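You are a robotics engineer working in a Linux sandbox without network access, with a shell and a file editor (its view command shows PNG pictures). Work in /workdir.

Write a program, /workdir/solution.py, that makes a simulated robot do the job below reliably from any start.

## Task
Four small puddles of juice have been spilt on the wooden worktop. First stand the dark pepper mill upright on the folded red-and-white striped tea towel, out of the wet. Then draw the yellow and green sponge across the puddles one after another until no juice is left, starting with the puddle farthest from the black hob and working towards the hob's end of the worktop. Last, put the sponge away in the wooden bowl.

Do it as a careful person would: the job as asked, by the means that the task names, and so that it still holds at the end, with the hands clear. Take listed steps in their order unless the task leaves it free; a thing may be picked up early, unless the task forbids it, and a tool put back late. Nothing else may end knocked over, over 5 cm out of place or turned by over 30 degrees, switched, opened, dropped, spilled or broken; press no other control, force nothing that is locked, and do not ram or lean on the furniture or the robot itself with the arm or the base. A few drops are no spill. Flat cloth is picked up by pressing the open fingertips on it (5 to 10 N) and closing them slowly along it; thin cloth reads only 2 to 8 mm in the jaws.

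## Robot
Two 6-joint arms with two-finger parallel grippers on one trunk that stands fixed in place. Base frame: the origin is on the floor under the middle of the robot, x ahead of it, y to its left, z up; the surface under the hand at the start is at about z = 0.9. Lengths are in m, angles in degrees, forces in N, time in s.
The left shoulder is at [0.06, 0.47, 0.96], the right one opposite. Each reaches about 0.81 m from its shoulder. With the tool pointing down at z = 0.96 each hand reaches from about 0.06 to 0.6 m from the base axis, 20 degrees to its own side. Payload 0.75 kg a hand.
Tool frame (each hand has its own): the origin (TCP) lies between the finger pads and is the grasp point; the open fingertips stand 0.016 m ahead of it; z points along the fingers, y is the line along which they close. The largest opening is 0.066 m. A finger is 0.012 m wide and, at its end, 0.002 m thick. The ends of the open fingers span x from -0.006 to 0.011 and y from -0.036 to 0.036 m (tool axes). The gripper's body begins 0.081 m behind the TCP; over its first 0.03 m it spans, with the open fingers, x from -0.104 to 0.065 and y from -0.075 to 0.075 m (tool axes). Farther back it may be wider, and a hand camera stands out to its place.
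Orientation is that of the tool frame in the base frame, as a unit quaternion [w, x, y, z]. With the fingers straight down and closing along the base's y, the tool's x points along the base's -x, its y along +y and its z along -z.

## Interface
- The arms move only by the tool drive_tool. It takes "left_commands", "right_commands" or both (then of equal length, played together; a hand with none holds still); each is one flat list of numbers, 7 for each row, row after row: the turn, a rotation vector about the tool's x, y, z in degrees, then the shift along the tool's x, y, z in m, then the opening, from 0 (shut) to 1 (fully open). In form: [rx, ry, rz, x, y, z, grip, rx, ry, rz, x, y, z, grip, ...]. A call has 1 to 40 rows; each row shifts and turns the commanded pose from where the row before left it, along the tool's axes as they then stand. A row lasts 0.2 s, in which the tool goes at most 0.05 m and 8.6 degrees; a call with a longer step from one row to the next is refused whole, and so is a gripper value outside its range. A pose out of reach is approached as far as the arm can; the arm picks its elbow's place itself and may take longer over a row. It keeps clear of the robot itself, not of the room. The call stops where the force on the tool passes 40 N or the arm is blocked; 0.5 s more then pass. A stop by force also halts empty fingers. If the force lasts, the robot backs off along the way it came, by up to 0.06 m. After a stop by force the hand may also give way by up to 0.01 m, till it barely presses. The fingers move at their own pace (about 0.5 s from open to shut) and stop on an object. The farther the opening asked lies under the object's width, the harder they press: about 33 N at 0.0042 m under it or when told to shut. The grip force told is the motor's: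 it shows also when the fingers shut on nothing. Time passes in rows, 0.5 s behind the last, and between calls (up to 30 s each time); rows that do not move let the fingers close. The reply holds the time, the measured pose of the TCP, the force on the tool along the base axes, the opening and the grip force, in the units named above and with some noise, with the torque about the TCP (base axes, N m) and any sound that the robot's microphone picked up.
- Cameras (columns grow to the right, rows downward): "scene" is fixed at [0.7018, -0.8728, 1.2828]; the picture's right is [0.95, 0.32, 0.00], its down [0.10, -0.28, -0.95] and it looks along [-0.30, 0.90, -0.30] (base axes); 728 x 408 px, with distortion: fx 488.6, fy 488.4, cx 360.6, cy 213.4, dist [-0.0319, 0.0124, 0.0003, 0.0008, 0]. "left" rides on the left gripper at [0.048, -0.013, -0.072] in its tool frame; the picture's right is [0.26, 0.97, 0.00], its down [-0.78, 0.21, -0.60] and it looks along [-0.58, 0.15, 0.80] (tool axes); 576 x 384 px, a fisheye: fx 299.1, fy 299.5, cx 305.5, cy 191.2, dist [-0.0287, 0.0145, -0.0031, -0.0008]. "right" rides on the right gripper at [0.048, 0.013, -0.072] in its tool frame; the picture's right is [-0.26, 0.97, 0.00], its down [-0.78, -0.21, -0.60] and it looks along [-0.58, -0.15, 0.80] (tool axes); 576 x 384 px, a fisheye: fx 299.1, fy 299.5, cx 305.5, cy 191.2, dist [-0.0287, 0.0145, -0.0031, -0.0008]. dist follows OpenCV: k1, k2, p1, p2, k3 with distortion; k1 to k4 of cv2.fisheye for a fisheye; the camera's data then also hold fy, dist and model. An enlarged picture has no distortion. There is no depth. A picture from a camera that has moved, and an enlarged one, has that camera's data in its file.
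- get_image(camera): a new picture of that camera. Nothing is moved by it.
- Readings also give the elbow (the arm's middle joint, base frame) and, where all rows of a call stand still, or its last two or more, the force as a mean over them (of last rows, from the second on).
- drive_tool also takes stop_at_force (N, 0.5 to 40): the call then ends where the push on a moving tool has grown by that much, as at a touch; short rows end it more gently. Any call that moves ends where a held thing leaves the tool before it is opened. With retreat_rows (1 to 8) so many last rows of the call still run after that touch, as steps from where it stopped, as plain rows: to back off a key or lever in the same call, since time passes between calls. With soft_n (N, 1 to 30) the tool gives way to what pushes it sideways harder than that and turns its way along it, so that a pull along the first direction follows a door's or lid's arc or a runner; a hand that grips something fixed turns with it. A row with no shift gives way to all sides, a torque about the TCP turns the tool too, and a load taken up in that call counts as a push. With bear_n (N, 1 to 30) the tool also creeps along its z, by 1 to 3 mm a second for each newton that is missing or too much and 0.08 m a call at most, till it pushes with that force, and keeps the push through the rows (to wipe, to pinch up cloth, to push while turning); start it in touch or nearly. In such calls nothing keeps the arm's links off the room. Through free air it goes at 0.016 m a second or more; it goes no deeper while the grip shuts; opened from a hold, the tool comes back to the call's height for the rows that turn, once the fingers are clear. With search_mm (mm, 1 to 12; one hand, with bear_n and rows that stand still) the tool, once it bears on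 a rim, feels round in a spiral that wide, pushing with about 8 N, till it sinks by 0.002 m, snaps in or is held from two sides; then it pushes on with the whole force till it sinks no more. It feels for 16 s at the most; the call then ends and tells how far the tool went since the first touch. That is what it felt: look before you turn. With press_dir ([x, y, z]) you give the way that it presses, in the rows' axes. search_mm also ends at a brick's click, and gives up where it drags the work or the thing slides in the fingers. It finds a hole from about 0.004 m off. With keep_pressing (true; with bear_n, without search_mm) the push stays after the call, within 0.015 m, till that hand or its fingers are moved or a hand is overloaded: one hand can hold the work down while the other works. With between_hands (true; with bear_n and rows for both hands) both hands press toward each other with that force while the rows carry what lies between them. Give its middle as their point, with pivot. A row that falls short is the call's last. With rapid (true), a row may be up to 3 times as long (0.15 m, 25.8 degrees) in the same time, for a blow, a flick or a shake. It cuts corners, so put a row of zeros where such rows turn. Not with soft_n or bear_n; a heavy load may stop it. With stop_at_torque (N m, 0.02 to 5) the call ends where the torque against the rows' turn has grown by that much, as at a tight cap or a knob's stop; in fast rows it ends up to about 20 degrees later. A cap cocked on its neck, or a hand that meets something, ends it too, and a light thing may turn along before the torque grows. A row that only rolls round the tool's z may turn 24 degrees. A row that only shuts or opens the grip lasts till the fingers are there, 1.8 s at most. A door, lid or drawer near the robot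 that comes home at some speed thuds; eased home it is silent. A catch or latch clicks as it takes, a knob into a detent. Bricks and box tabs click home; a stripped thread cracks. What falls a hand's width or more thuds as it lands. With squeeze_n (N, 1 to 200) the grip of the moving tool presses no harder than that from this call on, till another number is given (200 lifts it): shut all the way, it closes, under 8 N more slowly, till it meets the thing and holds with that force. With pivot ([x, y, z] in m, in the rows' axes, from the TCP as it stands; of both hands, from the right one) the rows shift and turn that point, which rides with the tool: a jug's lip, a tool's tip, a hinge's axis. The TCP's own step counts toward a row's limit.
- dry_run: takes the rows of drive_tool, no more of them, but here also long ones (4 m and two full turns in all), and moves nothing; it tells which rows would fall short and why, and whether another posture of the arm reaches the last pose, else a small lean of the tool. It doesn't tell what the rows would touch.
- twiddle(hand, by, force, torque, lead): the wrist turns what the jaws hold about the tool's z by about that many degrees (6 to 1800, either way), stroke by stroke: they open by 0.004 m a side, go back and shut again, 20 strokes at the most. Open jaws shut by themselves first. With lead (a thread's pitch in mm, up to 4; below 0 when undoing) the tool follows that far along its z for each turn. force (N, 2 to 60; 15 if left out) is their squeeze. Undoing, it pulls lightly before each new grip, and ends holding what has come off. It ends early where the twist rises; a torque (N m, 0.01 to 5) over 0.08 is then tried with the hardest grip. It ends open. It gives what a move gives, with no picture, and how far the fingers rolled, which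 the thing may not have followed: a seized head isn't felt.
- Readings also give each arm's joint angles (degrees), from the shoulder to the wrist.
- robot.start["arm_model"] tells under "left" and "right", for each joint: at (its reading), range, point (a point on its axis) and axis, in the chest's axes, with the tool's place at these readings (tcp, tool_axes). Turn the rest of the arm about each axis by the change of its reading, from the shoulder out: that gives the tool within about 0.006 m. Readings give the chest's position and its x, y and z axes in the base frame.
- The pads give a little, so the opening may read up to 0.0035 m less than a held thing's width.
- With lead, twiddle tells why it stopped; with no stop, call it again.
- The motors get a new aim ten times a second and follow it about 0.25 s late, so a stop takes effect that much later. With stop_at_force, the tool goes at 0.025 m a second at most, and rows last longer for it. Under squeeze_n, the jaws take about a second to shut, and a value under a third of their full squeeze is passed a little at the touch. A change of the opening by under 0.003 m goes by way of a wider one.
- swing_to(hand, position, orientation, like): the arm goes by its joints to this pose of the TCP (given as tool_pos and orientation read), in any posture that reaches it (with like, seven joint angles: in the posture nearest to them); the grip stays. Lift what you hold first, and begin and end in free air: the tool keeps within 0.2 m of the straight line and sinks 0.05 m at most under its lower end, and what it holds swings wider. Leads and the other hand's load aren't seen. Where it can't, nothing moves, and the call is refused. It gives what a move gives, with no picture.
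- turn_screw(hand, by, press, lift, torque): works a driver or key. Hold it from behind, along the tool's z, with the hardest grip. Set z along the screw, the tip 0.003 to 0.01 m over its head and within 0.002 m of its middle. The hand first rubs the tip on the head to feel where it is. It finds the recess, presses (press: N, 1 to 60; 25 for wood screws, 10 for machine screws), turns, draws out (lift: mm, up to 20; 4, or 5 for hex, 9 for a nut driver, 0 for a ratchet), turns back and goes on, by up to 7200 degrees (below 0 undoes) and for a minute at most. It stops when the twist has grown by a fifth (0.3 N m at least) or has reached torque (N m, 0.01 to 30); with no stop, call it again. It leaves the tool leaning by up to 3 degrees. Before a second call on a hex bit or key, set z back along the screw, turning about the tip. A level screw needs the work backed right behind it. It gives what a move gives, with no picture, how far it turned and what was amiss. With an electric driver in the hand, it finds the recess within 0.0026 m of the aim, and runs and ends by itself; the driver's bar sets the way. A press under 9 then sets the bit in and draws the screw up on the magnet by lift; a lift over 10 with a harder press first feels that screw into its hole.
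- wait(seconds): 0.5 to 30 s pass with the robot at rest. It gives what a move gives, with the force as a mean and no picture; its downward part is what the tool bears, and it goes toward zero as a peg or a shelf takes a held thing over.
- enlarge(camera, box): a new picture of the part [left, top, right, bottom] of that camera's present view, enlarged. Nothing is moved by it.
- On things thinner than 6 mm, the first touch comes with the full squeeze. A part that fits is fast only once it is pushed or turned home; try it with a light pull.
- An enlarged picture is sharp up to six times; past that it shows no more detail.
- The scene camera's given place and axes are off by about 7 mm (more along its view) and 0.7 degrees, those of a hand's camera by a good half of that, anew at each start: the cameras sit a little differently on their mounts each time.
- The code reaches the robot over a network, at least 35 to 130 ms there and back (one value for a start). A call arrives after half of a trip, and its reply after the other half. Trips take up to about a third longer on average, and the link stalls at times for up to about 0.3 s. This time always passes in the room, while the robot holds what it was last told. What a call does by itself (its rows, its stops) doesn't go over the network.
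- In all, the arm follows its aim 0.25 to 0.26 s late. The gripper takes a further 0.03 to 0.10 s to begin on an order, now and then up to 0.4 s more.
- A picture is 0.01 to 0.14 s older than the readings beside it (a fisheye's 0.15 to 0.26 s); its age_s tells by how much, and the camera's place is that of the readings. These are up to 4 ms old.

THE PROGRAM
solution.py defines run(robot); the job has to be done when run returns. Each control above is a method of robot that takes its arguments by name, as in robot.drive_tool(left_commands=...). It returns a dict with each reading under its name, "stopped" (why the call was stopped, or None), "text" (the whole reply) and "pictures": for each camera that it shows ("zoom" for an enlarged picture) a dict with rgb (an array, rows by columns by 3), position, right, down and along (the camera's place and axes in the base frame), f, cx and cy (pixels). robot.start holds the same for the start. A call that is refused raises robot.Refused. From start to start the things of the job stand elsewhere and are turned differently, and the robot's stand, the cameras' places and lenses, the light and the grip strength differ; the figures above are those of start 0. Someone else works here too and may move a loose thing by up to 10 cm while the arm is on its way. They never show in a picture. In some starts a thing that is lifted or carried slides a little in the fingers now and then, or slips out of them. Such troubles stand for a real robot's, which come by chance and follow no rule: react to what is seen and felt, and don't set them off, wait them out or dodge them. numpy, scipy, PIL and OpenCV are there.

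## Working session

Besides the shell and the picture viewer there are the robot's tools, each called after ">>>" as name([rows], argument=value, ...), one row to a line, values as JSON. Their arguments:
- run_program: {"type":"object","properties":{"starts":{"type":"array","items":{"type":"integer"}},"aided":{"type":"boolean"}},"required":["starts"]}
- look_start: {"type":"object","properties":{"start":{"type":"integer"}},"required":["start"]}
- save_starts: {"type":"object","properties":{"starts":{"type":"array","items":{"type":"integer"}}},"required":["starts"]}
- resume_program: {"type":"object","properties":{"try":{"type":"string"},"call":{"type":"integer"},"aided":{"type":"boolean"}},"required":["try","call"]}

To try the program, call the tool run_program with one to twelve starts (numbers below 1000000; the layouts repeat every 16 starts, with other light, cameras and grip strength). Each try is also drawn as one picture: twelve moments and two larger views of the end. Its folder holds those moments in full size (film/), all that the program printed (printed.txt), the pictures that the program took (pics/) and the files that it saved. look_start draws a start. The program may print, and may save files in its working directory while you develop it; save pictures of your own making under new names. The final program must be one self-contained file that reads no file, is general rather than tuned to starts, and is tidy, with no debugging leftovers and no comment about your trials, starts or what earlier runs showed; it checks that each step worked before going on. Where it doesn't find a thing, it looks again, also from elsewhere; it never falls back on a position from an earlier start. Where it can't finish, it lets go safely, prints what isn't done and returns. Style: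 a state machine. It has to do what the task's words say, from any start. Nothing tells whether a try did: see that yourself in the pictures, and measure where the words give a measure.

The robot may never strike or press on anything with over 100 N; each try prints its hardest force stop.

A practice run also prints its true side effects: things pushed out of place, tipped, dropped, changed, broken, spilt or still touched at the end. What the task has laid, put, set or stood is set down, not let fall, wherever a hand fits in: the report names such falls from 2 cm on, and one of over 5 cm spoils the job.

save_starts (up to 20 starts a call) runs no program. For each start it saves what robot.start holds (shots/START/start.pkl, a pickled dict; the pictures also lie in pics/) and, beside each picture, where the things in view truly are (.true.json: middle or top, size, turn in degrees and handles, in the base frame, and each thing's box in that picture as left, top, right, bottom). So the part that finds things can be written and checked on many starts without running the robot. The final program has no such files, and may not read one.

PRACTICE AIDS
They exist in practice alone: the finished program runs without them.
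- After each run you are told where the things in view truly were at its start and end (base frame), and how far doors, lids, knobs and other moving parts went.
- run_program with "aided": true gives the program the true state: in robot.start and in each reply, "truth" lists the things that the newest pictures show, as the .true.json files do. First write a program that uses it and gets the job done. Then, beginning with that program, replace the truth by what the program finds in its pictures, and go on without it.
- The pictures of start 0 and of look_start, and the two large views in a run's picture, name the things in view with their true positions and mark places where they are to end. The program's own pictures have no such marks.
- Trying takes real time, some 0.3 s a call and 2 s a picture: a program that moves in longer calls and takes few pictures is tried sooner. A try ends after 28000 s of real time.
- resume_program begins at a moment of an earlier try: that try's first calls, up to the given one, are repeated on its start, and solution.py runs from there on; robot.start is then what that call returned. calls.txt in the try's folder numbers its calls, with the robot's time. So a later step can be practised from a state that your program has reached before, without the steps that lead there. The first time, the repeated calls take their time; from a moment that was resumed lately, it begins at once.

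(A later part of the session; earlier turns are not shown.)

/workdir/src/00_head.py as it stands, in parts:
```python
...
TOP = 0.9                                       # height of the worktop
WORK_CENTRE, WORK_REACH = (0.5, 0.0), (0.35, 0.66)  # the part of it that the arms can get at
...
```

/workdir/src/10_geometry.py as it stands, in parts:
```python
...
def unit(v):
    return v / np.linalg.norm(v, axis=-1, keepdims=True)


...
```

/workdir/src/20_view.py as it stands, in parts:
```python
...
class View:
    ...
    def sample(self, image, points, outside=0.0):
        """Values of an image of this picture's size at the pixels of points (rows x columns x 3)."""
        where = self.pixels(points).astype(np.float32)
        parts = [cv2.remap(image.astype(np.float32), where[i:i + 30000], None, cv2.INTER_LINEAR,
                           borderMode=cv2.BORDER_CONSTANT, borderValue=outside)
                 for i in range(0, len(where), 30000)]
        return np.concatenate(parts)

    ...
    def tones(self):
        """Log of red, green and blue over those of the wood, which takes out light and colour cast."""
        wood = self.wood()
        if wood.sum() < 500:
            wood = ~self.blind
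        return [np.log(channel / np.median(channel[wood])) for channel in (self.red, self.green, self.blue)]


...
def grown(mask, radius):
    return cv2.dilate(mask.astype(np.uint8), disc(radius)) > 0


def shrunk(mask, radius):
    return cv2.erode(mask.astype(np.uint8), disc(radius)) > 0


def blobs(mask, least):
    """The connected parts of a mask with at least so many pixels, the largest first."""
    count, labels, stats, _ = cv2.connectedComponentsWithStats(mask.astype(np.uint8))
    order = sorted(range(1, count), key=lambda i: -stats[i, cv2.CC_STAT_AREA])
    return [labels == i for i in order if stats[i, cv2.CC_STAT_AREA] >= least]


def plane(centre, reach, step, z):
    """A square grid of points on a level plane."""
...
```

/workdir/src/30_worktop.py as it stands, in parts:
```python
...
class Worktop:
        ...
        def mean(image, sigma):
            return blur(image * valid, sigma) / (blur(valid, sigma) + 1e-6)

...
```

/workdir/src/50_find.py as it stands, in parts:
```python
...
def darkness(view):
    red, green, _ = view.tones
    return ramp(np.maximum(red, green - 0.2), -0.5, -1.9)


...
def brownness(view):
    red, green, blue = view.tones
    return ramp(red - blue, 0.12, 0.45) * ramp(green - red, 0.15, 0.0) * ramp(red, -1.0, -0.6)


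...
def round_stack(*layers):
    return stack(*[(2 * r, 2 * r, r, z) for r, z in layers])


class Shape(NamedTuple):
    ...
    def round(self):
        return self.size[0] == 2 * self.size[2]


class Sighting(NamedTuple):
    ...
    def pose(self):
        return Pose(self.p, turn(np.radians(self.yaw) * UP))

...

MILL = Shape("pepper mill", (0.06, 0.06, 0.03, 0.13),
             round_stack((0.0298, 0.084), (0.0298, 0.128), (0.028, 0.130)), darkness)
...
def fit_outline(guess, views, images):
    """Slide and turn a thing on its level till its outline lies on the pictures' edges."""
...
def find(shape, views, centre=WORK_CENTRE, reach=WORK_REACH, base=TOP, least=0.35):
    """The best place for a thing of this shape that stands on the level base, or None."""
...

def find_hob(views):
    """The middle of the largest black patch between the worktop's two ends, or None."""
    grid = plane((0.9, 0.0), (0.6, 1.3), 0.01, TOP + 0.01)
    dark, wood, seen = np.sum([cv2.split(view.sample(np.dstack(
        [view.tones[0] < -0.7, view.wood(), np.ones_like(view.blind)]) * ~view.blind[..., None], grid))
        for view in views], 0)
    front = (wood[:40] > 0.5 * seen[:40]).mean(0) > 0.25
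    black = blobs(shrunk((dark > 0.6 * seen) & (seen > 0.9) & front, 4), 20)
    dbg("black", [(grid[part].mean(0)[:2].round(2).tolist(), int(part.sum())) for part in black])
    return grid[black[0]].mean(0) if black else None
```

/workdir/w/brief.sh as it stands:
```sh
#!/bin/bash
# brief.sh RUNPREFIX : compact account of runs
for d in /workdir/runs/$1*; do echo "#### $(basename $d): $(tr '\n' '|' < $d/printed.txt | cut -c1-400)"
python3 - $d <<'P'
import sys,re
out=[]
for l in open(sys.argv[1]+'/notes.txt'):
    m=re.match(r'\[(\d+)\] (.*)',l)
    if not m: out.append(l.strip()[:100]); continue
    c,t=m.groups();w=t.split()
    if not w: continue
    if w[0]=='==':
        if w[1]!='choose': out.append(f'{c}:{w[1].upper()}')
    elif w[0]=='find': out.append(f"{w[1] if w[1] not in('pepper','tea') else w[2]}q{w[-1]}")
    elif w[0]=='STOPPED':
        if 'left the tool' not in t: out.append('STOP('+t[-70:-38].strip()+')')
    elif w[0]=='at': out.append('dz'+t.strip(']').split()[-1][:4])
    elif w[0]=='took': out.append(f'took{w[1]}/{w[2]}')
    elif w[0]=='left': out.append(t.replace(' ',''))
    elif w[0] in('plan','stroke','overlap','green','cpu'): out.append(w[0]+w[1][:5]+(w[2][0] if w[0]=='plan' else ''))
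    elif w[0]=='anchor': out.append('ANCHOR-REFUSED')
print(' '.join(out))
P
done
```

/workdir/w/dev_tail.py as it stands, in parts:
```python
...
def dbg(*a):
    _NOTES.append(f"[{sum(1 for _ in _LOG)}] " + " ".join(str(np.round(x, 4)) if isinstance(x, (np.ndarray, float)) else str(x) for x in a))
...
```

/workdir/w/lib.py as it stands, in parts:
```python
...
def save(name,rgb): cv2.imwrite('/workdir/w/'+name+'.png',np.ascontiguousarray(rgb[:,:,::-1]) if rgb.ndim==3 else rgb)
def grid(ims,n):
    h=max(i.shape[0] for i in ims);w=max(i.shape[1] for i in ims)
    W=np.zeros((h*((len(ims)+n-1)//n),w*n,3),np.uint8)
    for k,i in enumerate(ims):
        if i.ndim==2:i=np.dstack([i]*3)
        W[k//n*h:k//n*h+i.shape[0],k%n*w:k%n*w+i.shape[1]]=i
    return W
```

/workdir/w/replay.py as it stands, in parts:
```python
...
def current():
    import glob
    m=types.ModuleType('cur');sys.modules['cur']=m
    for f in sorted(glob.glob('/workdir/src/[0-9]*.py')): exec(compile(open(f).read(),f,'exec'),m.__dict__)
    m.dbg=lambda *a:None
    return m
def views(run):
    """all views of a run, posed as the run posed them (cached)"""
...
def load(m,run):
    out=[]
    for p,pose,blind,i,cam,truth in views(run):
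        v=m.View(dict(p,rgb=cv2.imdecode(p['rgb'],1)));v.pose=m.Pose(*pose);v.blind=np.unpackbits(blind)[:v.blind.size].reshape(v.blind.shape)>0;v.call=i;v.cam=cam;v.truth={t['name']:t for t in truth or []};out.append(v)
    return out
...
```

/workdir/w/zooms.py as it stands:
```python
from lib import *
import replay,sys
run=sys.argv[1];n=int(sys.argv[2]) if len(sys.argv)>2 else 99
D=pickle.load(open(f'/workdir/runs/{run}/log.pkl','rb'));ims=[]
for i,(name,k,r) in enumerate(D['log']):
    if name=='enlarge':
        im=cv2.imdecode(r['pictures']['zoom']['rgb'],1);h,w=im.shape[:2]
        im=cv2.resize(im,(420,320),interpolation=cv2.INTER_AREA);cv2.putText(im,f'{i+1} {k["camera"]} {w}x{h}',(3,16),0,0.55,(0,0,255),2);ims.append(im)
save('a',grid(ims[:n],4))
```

View /workdir/w/a.png

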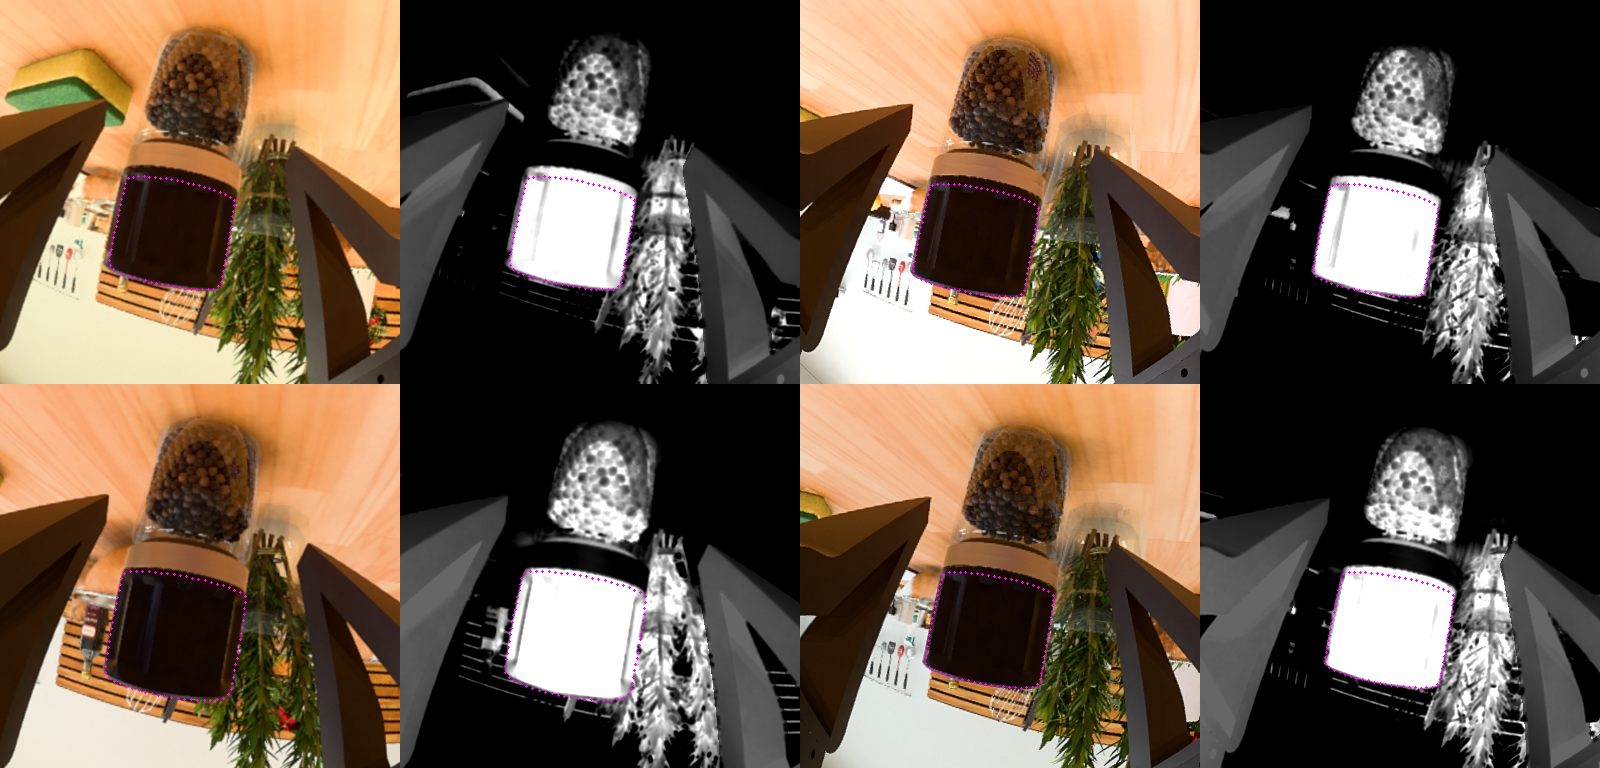

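View /workdir/w/b.png

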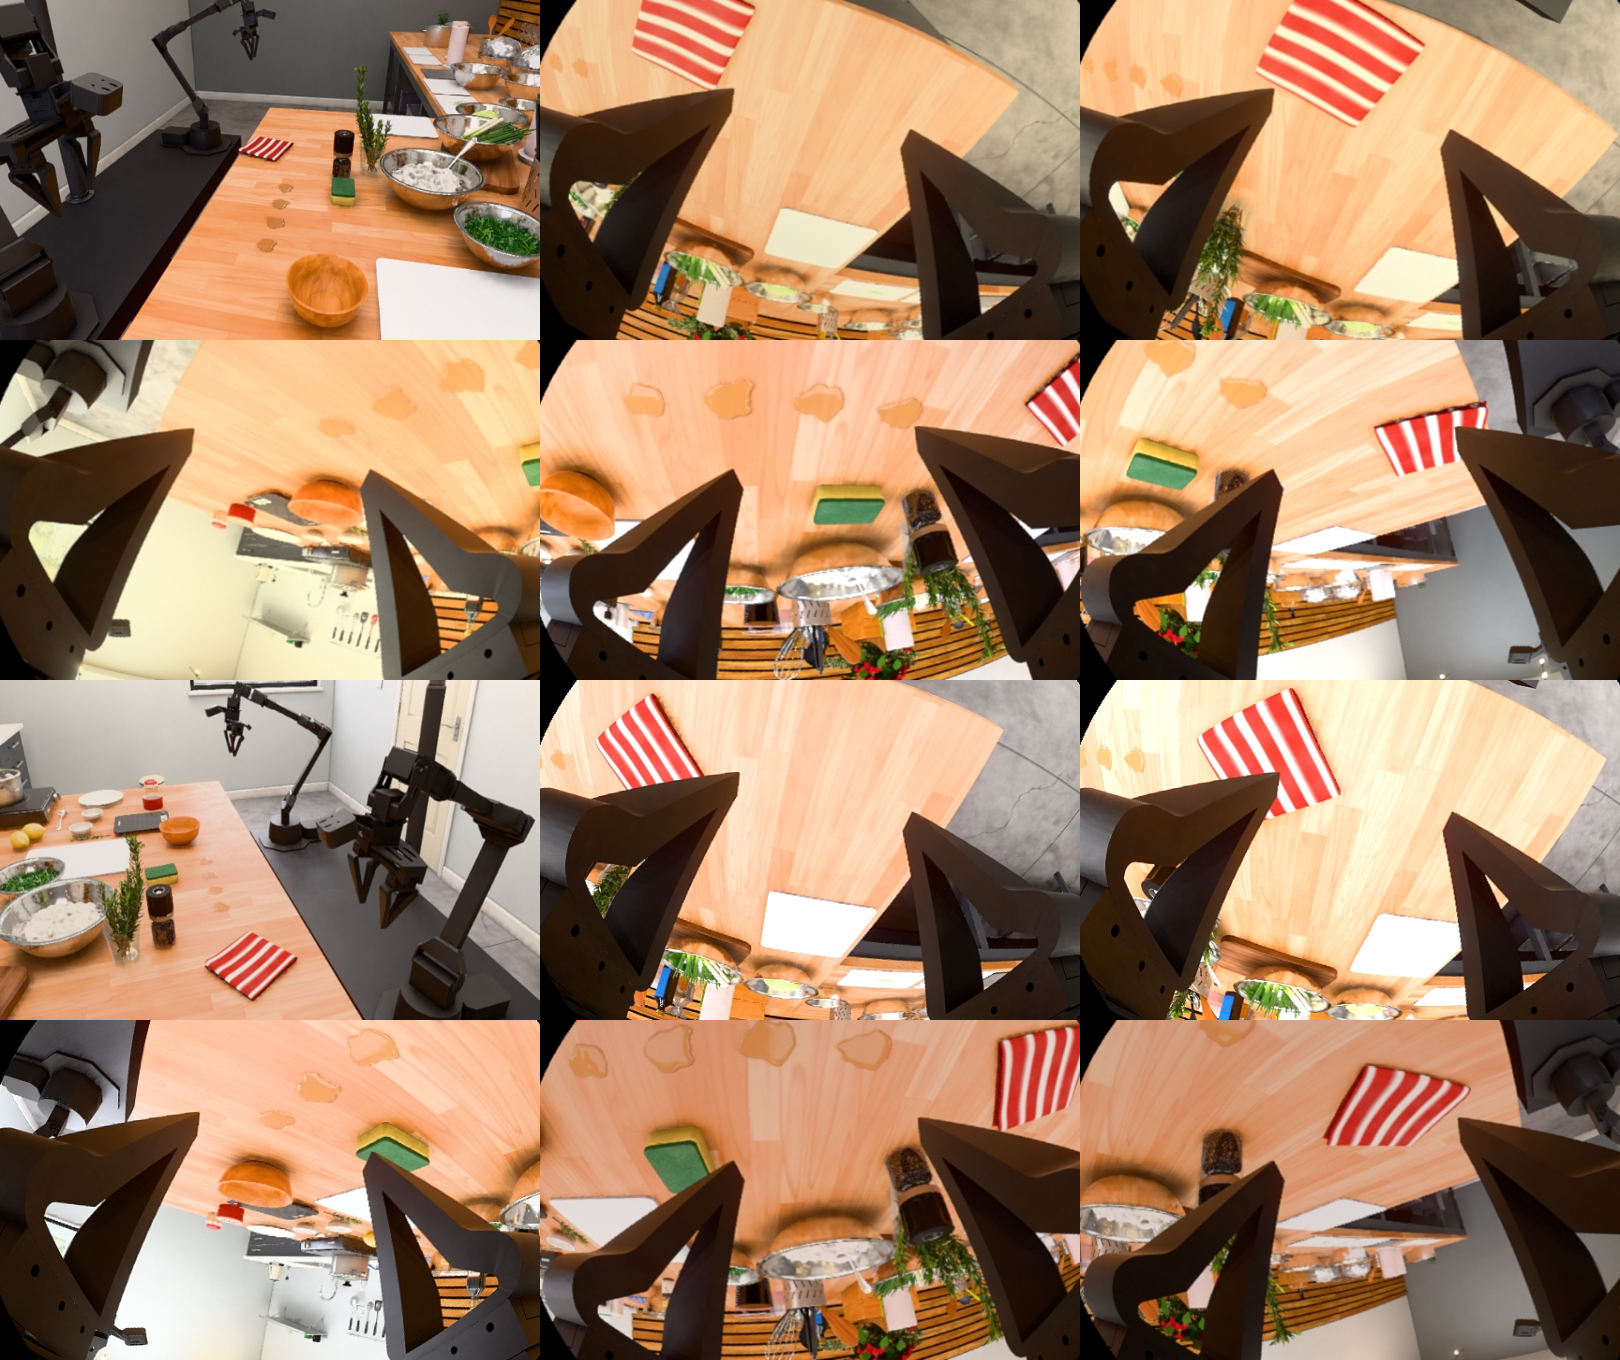

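```bash
cd /workdir/w && ls ../runs/*/views.pkl; (timeout 280 python3 replay.py 015_start2 012_start7 & timeout 280 python3 replay.py 015_start8 009_start12; wait) 2>&1 | tail -5
cat > t_h.py <<'E'
from lib import *
import replay,sys,glob
m=replay.current();ims=[]
for f in sorted(glob.glob('../runs/*/views.pkl'))[-12:]:
    run=f.split('/')[2]
    V=[v for v in replay.load(m,run)[:11] if v.cam!='scene']
    grid_=m.plane((0.9,0.0),(0.6,1.3),0.01,m.TOP+0.01)
    def w2(v):
        r,g,b=v.tones
        return (r>-0.45)&(np.abs(g-r)<0.15)&(np.abs(b-r)<0.3)
    dark,wood,wood2,seen=np.sum([cv2.split(v.sample(np.dstack([v.tones[0]<-0.7,v.wood(),w2(v),np.ones_like(v.blind)])*~v.blind[...,None],grid_)) for v in V],0)
    a=np.dstack([wood,wood2,dark])/np.maximum(seen,1e-3)[...,None]
    im=cv2.resize((a*255).astype(np.uint8)[::-1,::-1],None,fx=2,fy=2,interpolation=0).copy()
    cv2.putText(im,run,(5,15),0,0.5,(255,255,255));ims.append(im)
save('a',grid(ims,3))
E
python3 t_h.py
```

```text
../runs/007_start0/views.pkl
../runs/007_start1/views.pkl
../runs/007_start6/views.pkl
../runs/008_start14/views.pkl
../runs/009_start12/views.pkl
../runs/009_start4/views.pkl
../runs/010_start13/views.pkl
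../runs/013_start13/views.pkl
../runs/013_start14/views.pkl
../runs/013_start3/views.pkl
../runs/015_start15/views.pkl
../runs/015_start6/views.pkl
grip_sponge: the right arm was stopped
Done.
grip_sponge: a finger caught on the sponge's edge
Done.
```

View /workdir/w/a.png

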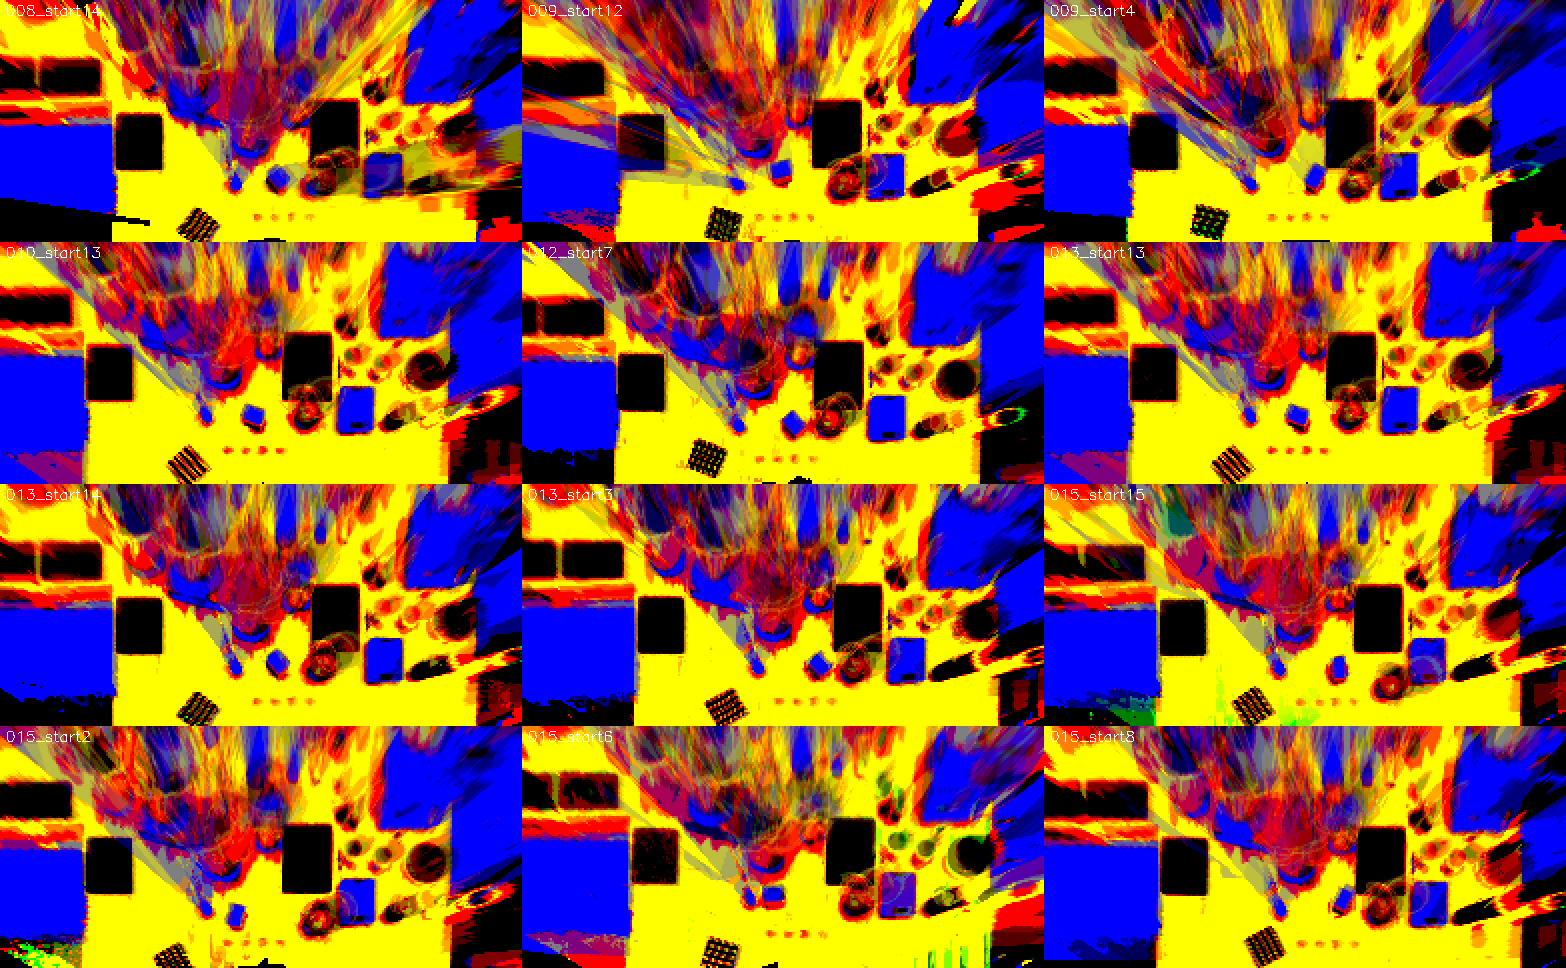

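```bash
cd /workdir && python3 - <<'E'
p='src/50_find.py';s=open(p).read()
a=s.index('def find_hob')
s=s[:a]+'''def find_hob(views):
    """The middle of the largest black patch between the worktop's two ends, or None."""
    grid = plane((0.9, 0.0), (0.6, 1.3), 0.01, TOP + 0.01)

    def layers(view):
        red, _, blue = view.tones
        wood = view.wood() & (np.abs(blue - red) < 0.3)
        return cv2.split(view.sample(np.dstack([red < -0.7, wood, np.ones_like(wood)]) * ~view.blind[..., None], grid))

    dark, wood, seen = np.sum([layers(view) for view in views], 0)
    front = grid[:, 0, 0] < WORK_CENTRE[0] + 0.2
    wooden = (wood > 0.5 * seen)[front].mean(0, keepdims=True) > 0.3
    between_ends = np.any(blobs(shrunk(grown(wooden, 8), 10), 1)[:1], 0)
    black = blobs(shrunk((dark > 0.6 * seen) & (seen > 0.9) & between_ends, 4), 100)
    dbg("black", [(grid[part].mean(0)[:2].round(2).tolist(), int(part.sum())) for part in black], grid[0, between_ends[0], 1][[0, -1]])
    return grid[black[0]].mean(0) if black else None
'''
open(p,'w').write(s)
E
cd w; cat > t_h.py <<'E'
from lib import *
import replay,sys,glob
m=replay.current();m.dbg=print
for f in sorted(glob.glob('../runs/*/views.pkl')):
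    run=f.split('/')[2]
    V=[v for v in replay.load(m,run)[:11] if v.cam!='scene']
    print(run,end=' ');m.find_hob(V)
E
python3 t_h.py
cat > t_m2.py <<'E'
from lib import *
import replay,sys,glob
m=replay.current();D=[]
for f in sorted(glob.glob('../runs/*/views.pkl')):
    run=f.split('/')[2]
    A=replay.load(m,run);V=A[:11]
    T={}
    for v in V: T.update(v.truth)
    if not T: continue
    fit={sh.name:m.find(sh,V,np.array(T[[k for k in T if sh.name in k][0]]['centre']),0.05,least=0) for sh in (m.MILL,m.TOWEL,m.SPONGE,m.BOWL)}
    tr={n:np.array(T[[k for k in T if n in k][0]]['centre']) for n in fit}
    a=np.array([complex(*tr[n][:2]) for n in fit if n!='pepper mill']);b=np.array([complex(*fit[n].p[:2]) for n in fit if n!='pepper mill'])
    c=np.polyfit(a,b,1);z=np.polyval(c,complex(*tr['pepper mill'][:2]));t=np.array([z.real,z.imag,0.9])
    L=[v for v in A[11:] if v.cam=='left'][:2]
    D.append((run,t,[(v.rgb,v.pose.p,v.pose.R,v.blind,v.focal,v.centre,v.dist,v.fisheye) for v in V+L]))
    d=m.unit((t-L[1].pose.p)*[1,1,0]);fr=np.array([d,np.cross(m.UP,d)])*1000
    print(run,'scale',abs(c[0]).round(3),'res',(np.abs(np.polyval(c,a)-b).max()*1000).round(1),'survey',(fr@(fit['pepper mill'].p-t)).round(1),*[((fr@(s.p-t)).round(1),round(s.quality,2)) for s in [m.find(m.MILL,vv,t,0.05,least=0) for vv in ([L[0]],[L[1]],L)]],L[0].pose.p[2].round(3),L[1].pose.p[2].round(3))
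pickle.dump([(r,t) for r,t,_ in D],open('milltruth.pkl','wb'))
E
python3 t_m2.py
```

```text
007_start0 black [([1.24, -0.82], 329)] [-0.95  0.79]
007_start1 black [([1.25, -0.84], 299)] [-0.97  0.76]
007_start6 black [([1.24, -0.86], 300)] [-1.01  0.75]
008_start14 black [([1.27, -0.91], 430)] [-1.05  0.71]
009_start12 black [([1.22, -0.81], 376)] [-0.95  0.8 ]
009_start4 black [([1.26, -0.76], 297)] [-0.91  0.85]
010_start13 black [([1.26, -0.76], 489)] [-0.91  0.86]
012_start7 black [([1.21, -0.81], 469)] [-0.96  0.82]
013_start13 black [([1.26, -0.76], 487)] [-0.91  0.86]
013_start14 black [([1.25, -0.88], 395)] [-1.05  0.71]
013_start3 black [([1.24, -0.89], 441)] [-1.05  0.71]
015_start15 black [([1.23, -0.88], 331)] [-1.05  0.71]
015_start2 black [([1.23, -0.77], 521)] [-0.92  0.87]
015_start6 black [([0.7, 0.85], 286), ([1.25, -0.85], 203), ([0.88, -1.25], 130)] [-1.3   0.92]
015_start8 black [([1.24, -0.89], 370)] [-1.06  0.71]
007_start0 scale 0.994 res 4.0 survey [7.6 4.2] (array([8.1, 4.3]), 0.69) (array([5.7, 4.2]), 0.81) (array([5.9, 4.1]), 0.7) 0.995 1.12
007_start1 scale 0.986 res 0.5 survey [-1.7  2.2] (array([2.4, 2.3]), 0.69) (array([-3.7,  2.1]), 0.73) (array([-2.5,  2.1]), 0.6) 0.993 1.115
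007_start6 scale 0.987 res 2.3 survey [-1.4  3.5] (array([4.7, 3.7]), 0.69) (array([-3.2,  3.2]), 0.66) (array([-0.9,  3.7]), 0.66) 0.993 1.118
008_start14 scale 0.989 res 0.4 survey [-1.6  1.4] (array([-5.7,  3.9]), 0.35) (array([-1.8,  5.2]), 0.32) (array([-4.6,  3.7]), 0.23) 0.964 0.964Traceback (most recent call last):
  File "/workdir/w/t_m2.py", line 16, in <module>
    d=m.unit((t-L[1].pose.p)*[1,1,0]);fr=np.array([d,np.cross(m.UP,d)])*1000
                ~^^^
IndexError: list index out of range
```

```bash
cd /workdir/w; cat > t_h2.py <<'E'
from lib import *
import replay,sys,glob
m=replay.current();m.dbg=print
V=[v for v in replay.load(m,'015_start6')[:11] if v.cam!='scene']
grid_=m.plane((0.9,0.0),(0.6,1.3),0.01,m.TOP+0.01);ims=[]
for v in V:
    r,g,b=v.tones
    im=v.sample(v.rgb*~v.blind[...,None],grid_).astype(np.uint8)[::-1,::-1]
    w=v.sample((v.wood()&(np.abs(b-r)<0.3)),grid_)[::-1,::-1]
    ims+= [im,np.dstack([w*255]*3).astype(np.uint8)]
save('a',grid(ims,6))
def layers(view):
    red, _, blue = view.tones
    wood = view.wood() & (np.abs(blue - red) < 0.3)
    return cv2.split(view.sample(np.dstack([red < -0.7, wood, np.ones_like(wood)]) * ~view.blind[..., None], grid_))
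dark, wood, seen = np.sum([layers(view) for view in V], 0)
print(((wood>0.5*seen)[:40].mean(0)*100).astype(int))
E
python3 t_h2.py
```

```text
[ 42  45  45  47  47  50  52  50  55  52  50  40  40  40  42  45  47  47
  47  47  50  47  47  47  45  45  45  75  65  45  92  95  97  95  97 100
 100  97  87  67  70  70  82  75  75  77  57  67  60  72  87  75  77  77
  55  67  57  57  77  82  87  92 100 100  75  67  65  62  60  60  60  60
  60  60  60  60  60  60  60  60  60  62  62  70  77  70  65  62  60  60
  60  60  57  57  57  57  57  57  57  60  67  75  87 100 100 100 100 100
 100 100 100 100 100 100 100 100 100 100  95  92  90  95 100 100 100 100
  95  95  92  85  77  75  72  65  65  62  60  60  70  72  72  87  87  92
  87  80  75  72  72  75  77  95  90  82  77  72  72  70  77  67  72  75
  72  72  70  72  77  70  75  87  92 100 100 100 100 100 100 100 100 100
 100 100 100 100 100 100 100 100 100 100 100 100 100 100 100 100 100 100
 100 100 100 100 100 100 100 100  77  47  35  35  37  37  37  37  37  37
  40  37  40  35  40  40  37  35  35  30  30  27  27  25  22  20  17  12
  10  10   7   7   5   5   5   0   0   0   0   0   0   0   0   0   0   0
   0   0   0   0   0   0   0   0   0]
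```

View /workdir/w/a.png

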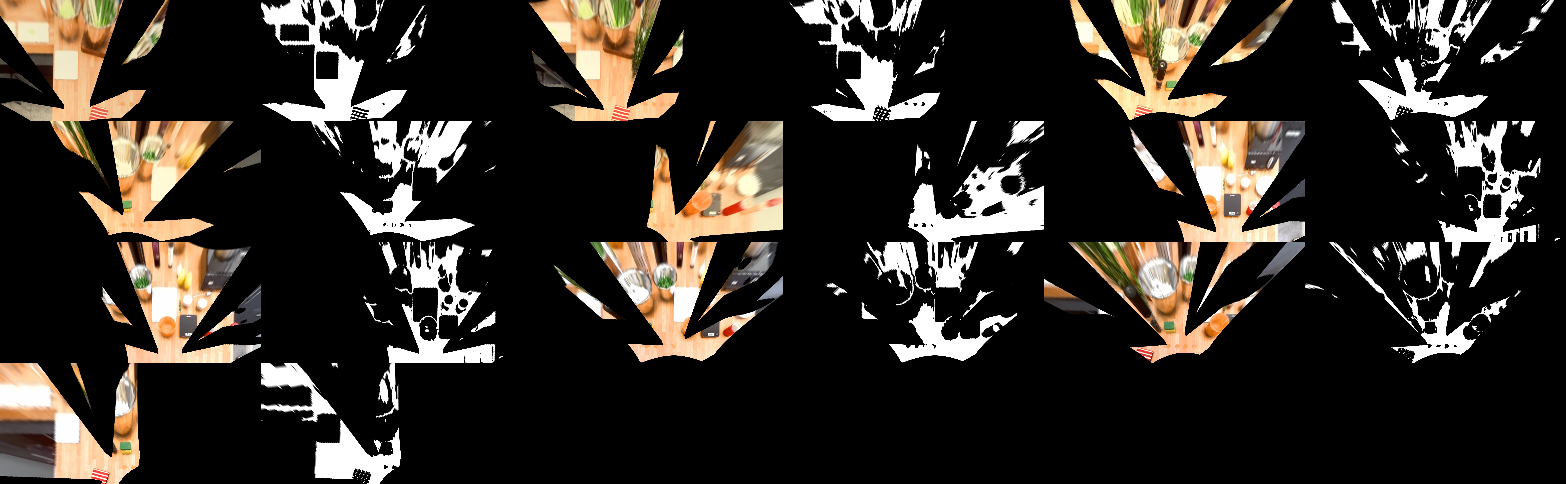

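```bash
cd /workdir && python3 - <<'E'
p='src/50_find.py';s=open(p).read()
s=s.replace('''        red, _, blue = view.tones
        wood = view.wood() & (np.abs(blue - red) < 0.3)
''','''        red, green, blue = view.tones
        wood = (red > -0.45) & (np.abs(green - red) < 0.15) & (np.abs(blue - red) < 0.3)
''').replace("mean(0, keepdims=True) > 0.3","mean(0, keepdims=True) > 0.45")
s=s.replace('''grid[0, between_ends[0], 1][[0, -1]])''','''grid[0, between_ends[0], 1][[0, -1]], (wood > 0.5 * seen)[front].mean(0)[~grown(between_ends, 4)[0]].max())''')
open(p,'w').write(s)
E
cd w; python3 t_h.py; sed -i 's/^    L=\[v for v in A\[11:\] if v.cam==.left.\]\[:2\]/&\n    if len(L)<2 or run<"010": continue/' t_m2.py; python3 t_m2.py
```

```text
007_start0 black [([1.24, -0.82], 329)] [-0.95  0.78] 0.15
007_start1 black [([1.25, -0.84], 279)] [-0.95  0.75] 0.175
007_start6 black [([1.24, -0.86], 297)] [-1.    0.74] 0.2
008_start14 black [([1.26, -0.89], 340)] [-0.99  0.7 ] 0.375
009_start12 black [([1.22, -0.81], 376)] [-0.95  0.79] 0.2
009_start4 black [([1.26, -0.76], 285)] [-0.89  0.84] 0.2
010_start13 black [([1.26, -0.76], 489)] [-0.91  0.85] 0.15
012_start7 black [([1.21, -0.81], 469)] [-0.96  0.81] 0.15
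013_start13 black [([1.26, -0.76], 487)] [-0.91  0.85] 0.1
013_start14 black [([1.25, -0.88], 395)] [-1.05  0.7 ] 0.175
013_start3 black [([1.24, -0.89], 441)] [-1.05  0.71] 0.175
015_start15 black [([1.23, -0.88], 331)] [-1.05  0.71] 0.2
015_start2 black [([1.23, -0.77], 521)] [-0.92  0.85] 0.275
015_start6 black [([1.25, -0.85], 203)] [-1.02  0.74] 0.225
015_start8 black [([1.23, -0.89], 367)] [-1.05  0.7 ] 0.15
010_start13 scale 0.998 res 2.0 survey [2.4 2.5] (array([-1.4,  3.2]), 0.61) (array([-2.3,  3.4]), 0.88) (array([-1. ,  3.2]), 0.72) 1.067 1.006
013_start13 scale 0.997 res 2.0 survey [2.4 2.6] (array([-1.4,  3.3]), 0.61) (array([-0.8,  3.4]), 0.75) (array([-1.1,  3.4]), 0.68) 1.065 1.007
013_start14 scale 0.992 res 1.2 survey [-1.2  0.3] (array([-3.8,  0.9]), 0.54) (array([4.1, 1.1]), 0.72) (array([1.7, 0.9]), 0.56) 1.071 1.011
013_start3 scale 0.992 res 0.7 survey [-1.4  2.5] (array([-4.6,  3.1]), 0.6) (array([1.7, 3.1]), 0.73) (array([-0.6,  3.1]), 0.59) 1.071 1.01
015_start15 scale 0.993 res 0.5 survey [0.8 1.6] (array([-2.4,  1.7]), 0.46) (array([6.9, 1.6]), 0.7) (array([4.1, 1.6]), 0.52) 1.071 1.012
015_start2 scale 1.01 res 1.7 survey [-0.4 -0.6] (array([-4.6, -0.5]), 0.7) (array([-8.2,  0. ]), 0.78) (array([-5.4, -0.5]), 0.75) 1.073 1.014
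015_start6 scale 1.0 res 5.8 survey [7.5 0.5] (array([3.4, 0.7]), 0.36) (array([15.6,  2.2]), 0.68) (array([9.9, 1.1]), 0.36) 1.073 1.012
015_start8 scale 0.998 res 2.1 survey [3.2 1.4] (array([-1.4,  2.3]), 0.53) (array([5.4, 2.2]), 0.72) (array([1.6, 1.8]), 0.63) 1.07 1.009
```

```bash
cd /workdir && sed -i 's/between_ends, 4), 100)/between_ends, 4), 40)/; s/, grid\[0, between_ends\[0\], 1\]\[\[0, -1\]\], (wood > 0.5 \* seen)\[front\].mean(0)\[~grown(between_ends, 4)\[0\]\].max())/)/' src/50_find.py && cd w && cat > t_m3.py <<'E'
from lib import *
import replay,sys,glob
m=replay.current();D=[]
for run,t in pickle.load(open('milltruth.pkl','rb')):
    A=replay.load(m,run);V=A[:11];L=[v for v in A[11:] if v.cam=='left'][:2]
    D.append((t,V,L,[m.darkness(v) for v in V],[m.darkness(v) for v in L]))
for r,b,top in [(0.0298,0.084,0.130),(0.0298,0.082,0.130),(0.0298,0.081,0.129),(0.0298,0.082,0.128),(0.0298,0.083,0.128),(0.029,0.082,0.129),(0.029,0.083,0.130),(0.0305,0.082,0.130)]:
    sh=m.MILL._replace(corners=m.round_stack((r,b),(r,top-0.002),(r-0.002,top)));R=[]
    for t,V,L,IV,IL in D:
        d=m.unit((t-L[1].pose.p)*[1,1,0])*1000
        f=[m.fit_outline(m.Sighting(sh,t,0),vv,ii) for vv,ii in((V,IV),(L[:1],IL[:1]),(L[1:],IL[1:]))]
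        R.append([d@(s.p-t) for s in f]+[s.quality for s in f])
    R=np.array(R);print(r,b,top,'survey',R[:,0].mean().round(1),'far-s',(R[:,1]-R[:,0]).mean().round(1),(R[:,1]-R[:,0]).std().round(1),'near-s',(R[:,2]-R[:,0]).round(0),'q',R[:,3:].mean(0).round(2),R[:,3:].min(0).round(2))
E
python3 t_m3.py
```

```text
0.0298 0.084 0.13 survey 1.7 far-s -3.7 0.6 near-s [-3. -3.  5.  3.  6. -8.  8.  2.] q [0.7  0.55 0.72] [0.59 0.37 0.68]
0.0298 0.082 0.13 survey 2.6 far-s -0.9 0.6 near-s [-3. -2.  3.  1.  4. -3.  6.  1.] q [0.71 0.58 0.88] [0.62 0.36 0.67]
0.0298 0.081 0.129 survey 3.4 far-s 0.2 0.6 near-s [-4. -3.  1.  0.  1. -2.  1.  1.] q [0.7  0.59 0.9 ] [0.56 0.38 0.72]
0.0298 0.082 0.128 survey 3.1 far-s -1.3 0.5 near-s [-5. -5. -2. -2. -2. -3. -2. -2.] q [0.72 0.6  0.86] [0.61 0.37 0.6 ]
0.0298 0.083 0.128 survey 2.6 far-s -2.7 0.4 near-s [-7. -8. -5. -6. -2. -5. -1. -5.] q [0.72 0.62 0.79] [0.62 0.38 0.61]
0.029 0.082 0.129 survey 2.6 far-s -2.0 0.3 near-s [-6. -5. -2. -3. -2. -5.  0. -3.] q [0.72 0.61 0.94] [0.61 0.38 0.83]
0.029 0.083 0.13 survey 2.1 far-s -3.4 0.4 near-s [-6. -6.  0. -2.  0. -6.  4. -2.] q [0.72 0.59 0.85] [0.61 0.38 0.69]
0.0305 0.082 0.13 survey 2.9 far-s -0.1 0.8 near-s [-2. -2.  7.  4.  8. -2. 10.  3.] q [0.67 0.54 0.84] [0.51 0.37 0.68]
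```

```bash
cd /workdir && w/brief.sh 015_start8; w/brief.sh 015_start2; grep -n "took\|STOPPED\|green" runs/015_start8/notes.txt | cut -c1-200; python3 w/zooms.py 015_start2 10
```

```text
#### 015_start8: grip_sponge: the right arm was stopped|Done.|
2:SURVEY millq0.74 towelq0.55 spongeq0.95 bowlq0.84 27:APPROACH_MILL millq0.53 30:GRIP_MILL millq0.72 dz-1.7 took0.0561/27.1 36:CARRY_MILL towelq0.74 43:PLACE_MILL 56:CHECK_MILL towelq0.43 millq0.6 59:APPROACH_SPONGE plan0.494r spongeq0.89 62:GRIP_SPONGE spongeq0.91 dz-2.7 took0.0486/6.4 80:RECOVER 80:WIPE stroke0.391 90:CHECK_PUDDLE left[0,0] 95:WIPE stroke0.081 102:CHECK_PUDDLE left[0,0] 107:WIPE stroke0.068 114:CHECK_PUDDLE left[0,0] 119:WIPE stroke0.163 126:CHECK_PUDDLE left[0,0] 131:STOW_SPONGE bowlq0.91 bowlq0.88 overlap0.272 147:CHECK_SPONGE bowlq0.4 green7752 151:FINISH cpu83.56
#### 015_start2: grip_sponge: a finger caught on the sponge's edge|Done.|
2:SURVEY millq0.74 towelq0.59 spongeq0.89 bowlq0.8 27:APPROACH_MILL millq0.7 30:GRIP_MILL millq0.78 dz0.79 took0.056/33.6 36:CARRY_MILL towelq0.79 43:PLACE_MILL 55:CHECK_MILL towelq0.43 millq0.61 58:APPROACH_SPONGE plan2.791r spongeq0.94 61:SHOVE_SPONGE spongeq0.92 spongeq0.95 71:APPROACH_SPONGE plan0.311r spongeq0.91 73:GRIP_SPONGE spongeq0.94 dz2.74 overlap0.004 84:RECOVER 85:APPROACH_SPONGE plan0.305r spongeq0.83 87:GRIP_SPONGE spongeq0.94 dz-2.4 took0.0431/7.5 97:WIPE stroke0.168 104:CHECK_PUDDLE left[0,0] 109:WIPE stroke0.079 116:CHECK_PUDDLE left[0,0] 121:WIPE stroke0.075 128:CHECK_PUDDLE left[0,0] 133:WIPE stroke0.274 142:CHECK_PUDDLE left[0,30] 147:WIPE stroke0.083 154:CHECK_PUDDLE left[0,31] 158:REGRIP_SPONGE overlap0.006 166:APPROACH_SPONGE plan0.513r spongeq0.65 169:APPROACH_SPONGE plan0.550r spongeq0.9 171:GRIP_SPONGE spongeq0.85 dz-4.1 took0.0432/8.0 181:WIPE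 stroke0.069 188:CHECK_PUDDLE left[0,32] 193:WIPE stroke0.071 200:CHECK_PUDDLE left[0,31] 204:STOW_SPONGE bowlq0.88 bowlq0.87 overlap0.253 221:CHECK_SPONGE bowlq0.6 green6112 225:FINISH cpu110.9
15:[35] took 0.0561 27.1
42:[70] STOPPED stopped in row 1 (right hand): the held thing left the tool; the commanded pose is now the measured one
43:[72] STOPPED stopped in row 1 (right hand): the held thing left the tool; the commanded pose is now the measured one
44:[73] STOPPED stopped (right hand): the held thing left the tool; the commanded pose is now the measured one
45:[75] took 0.0486 6.4
46:[76] STOPPED stopped in row 2 (right hand): the held thing left the tool; the commanded pose is now the measured one
47:[78] STOPPED stopped in row 5 (right hand): the held thing left the tool; the commanded pose is now the measured one
48:[79] STOPPED stopped (right hand): the held thing left the tool; the commanded pose is now the measured one
53:[81] STOPPED stopped in row 3 (right hand): the held thing left the tool; the commanded pose is now the measured one
84:[151] green 7752
```

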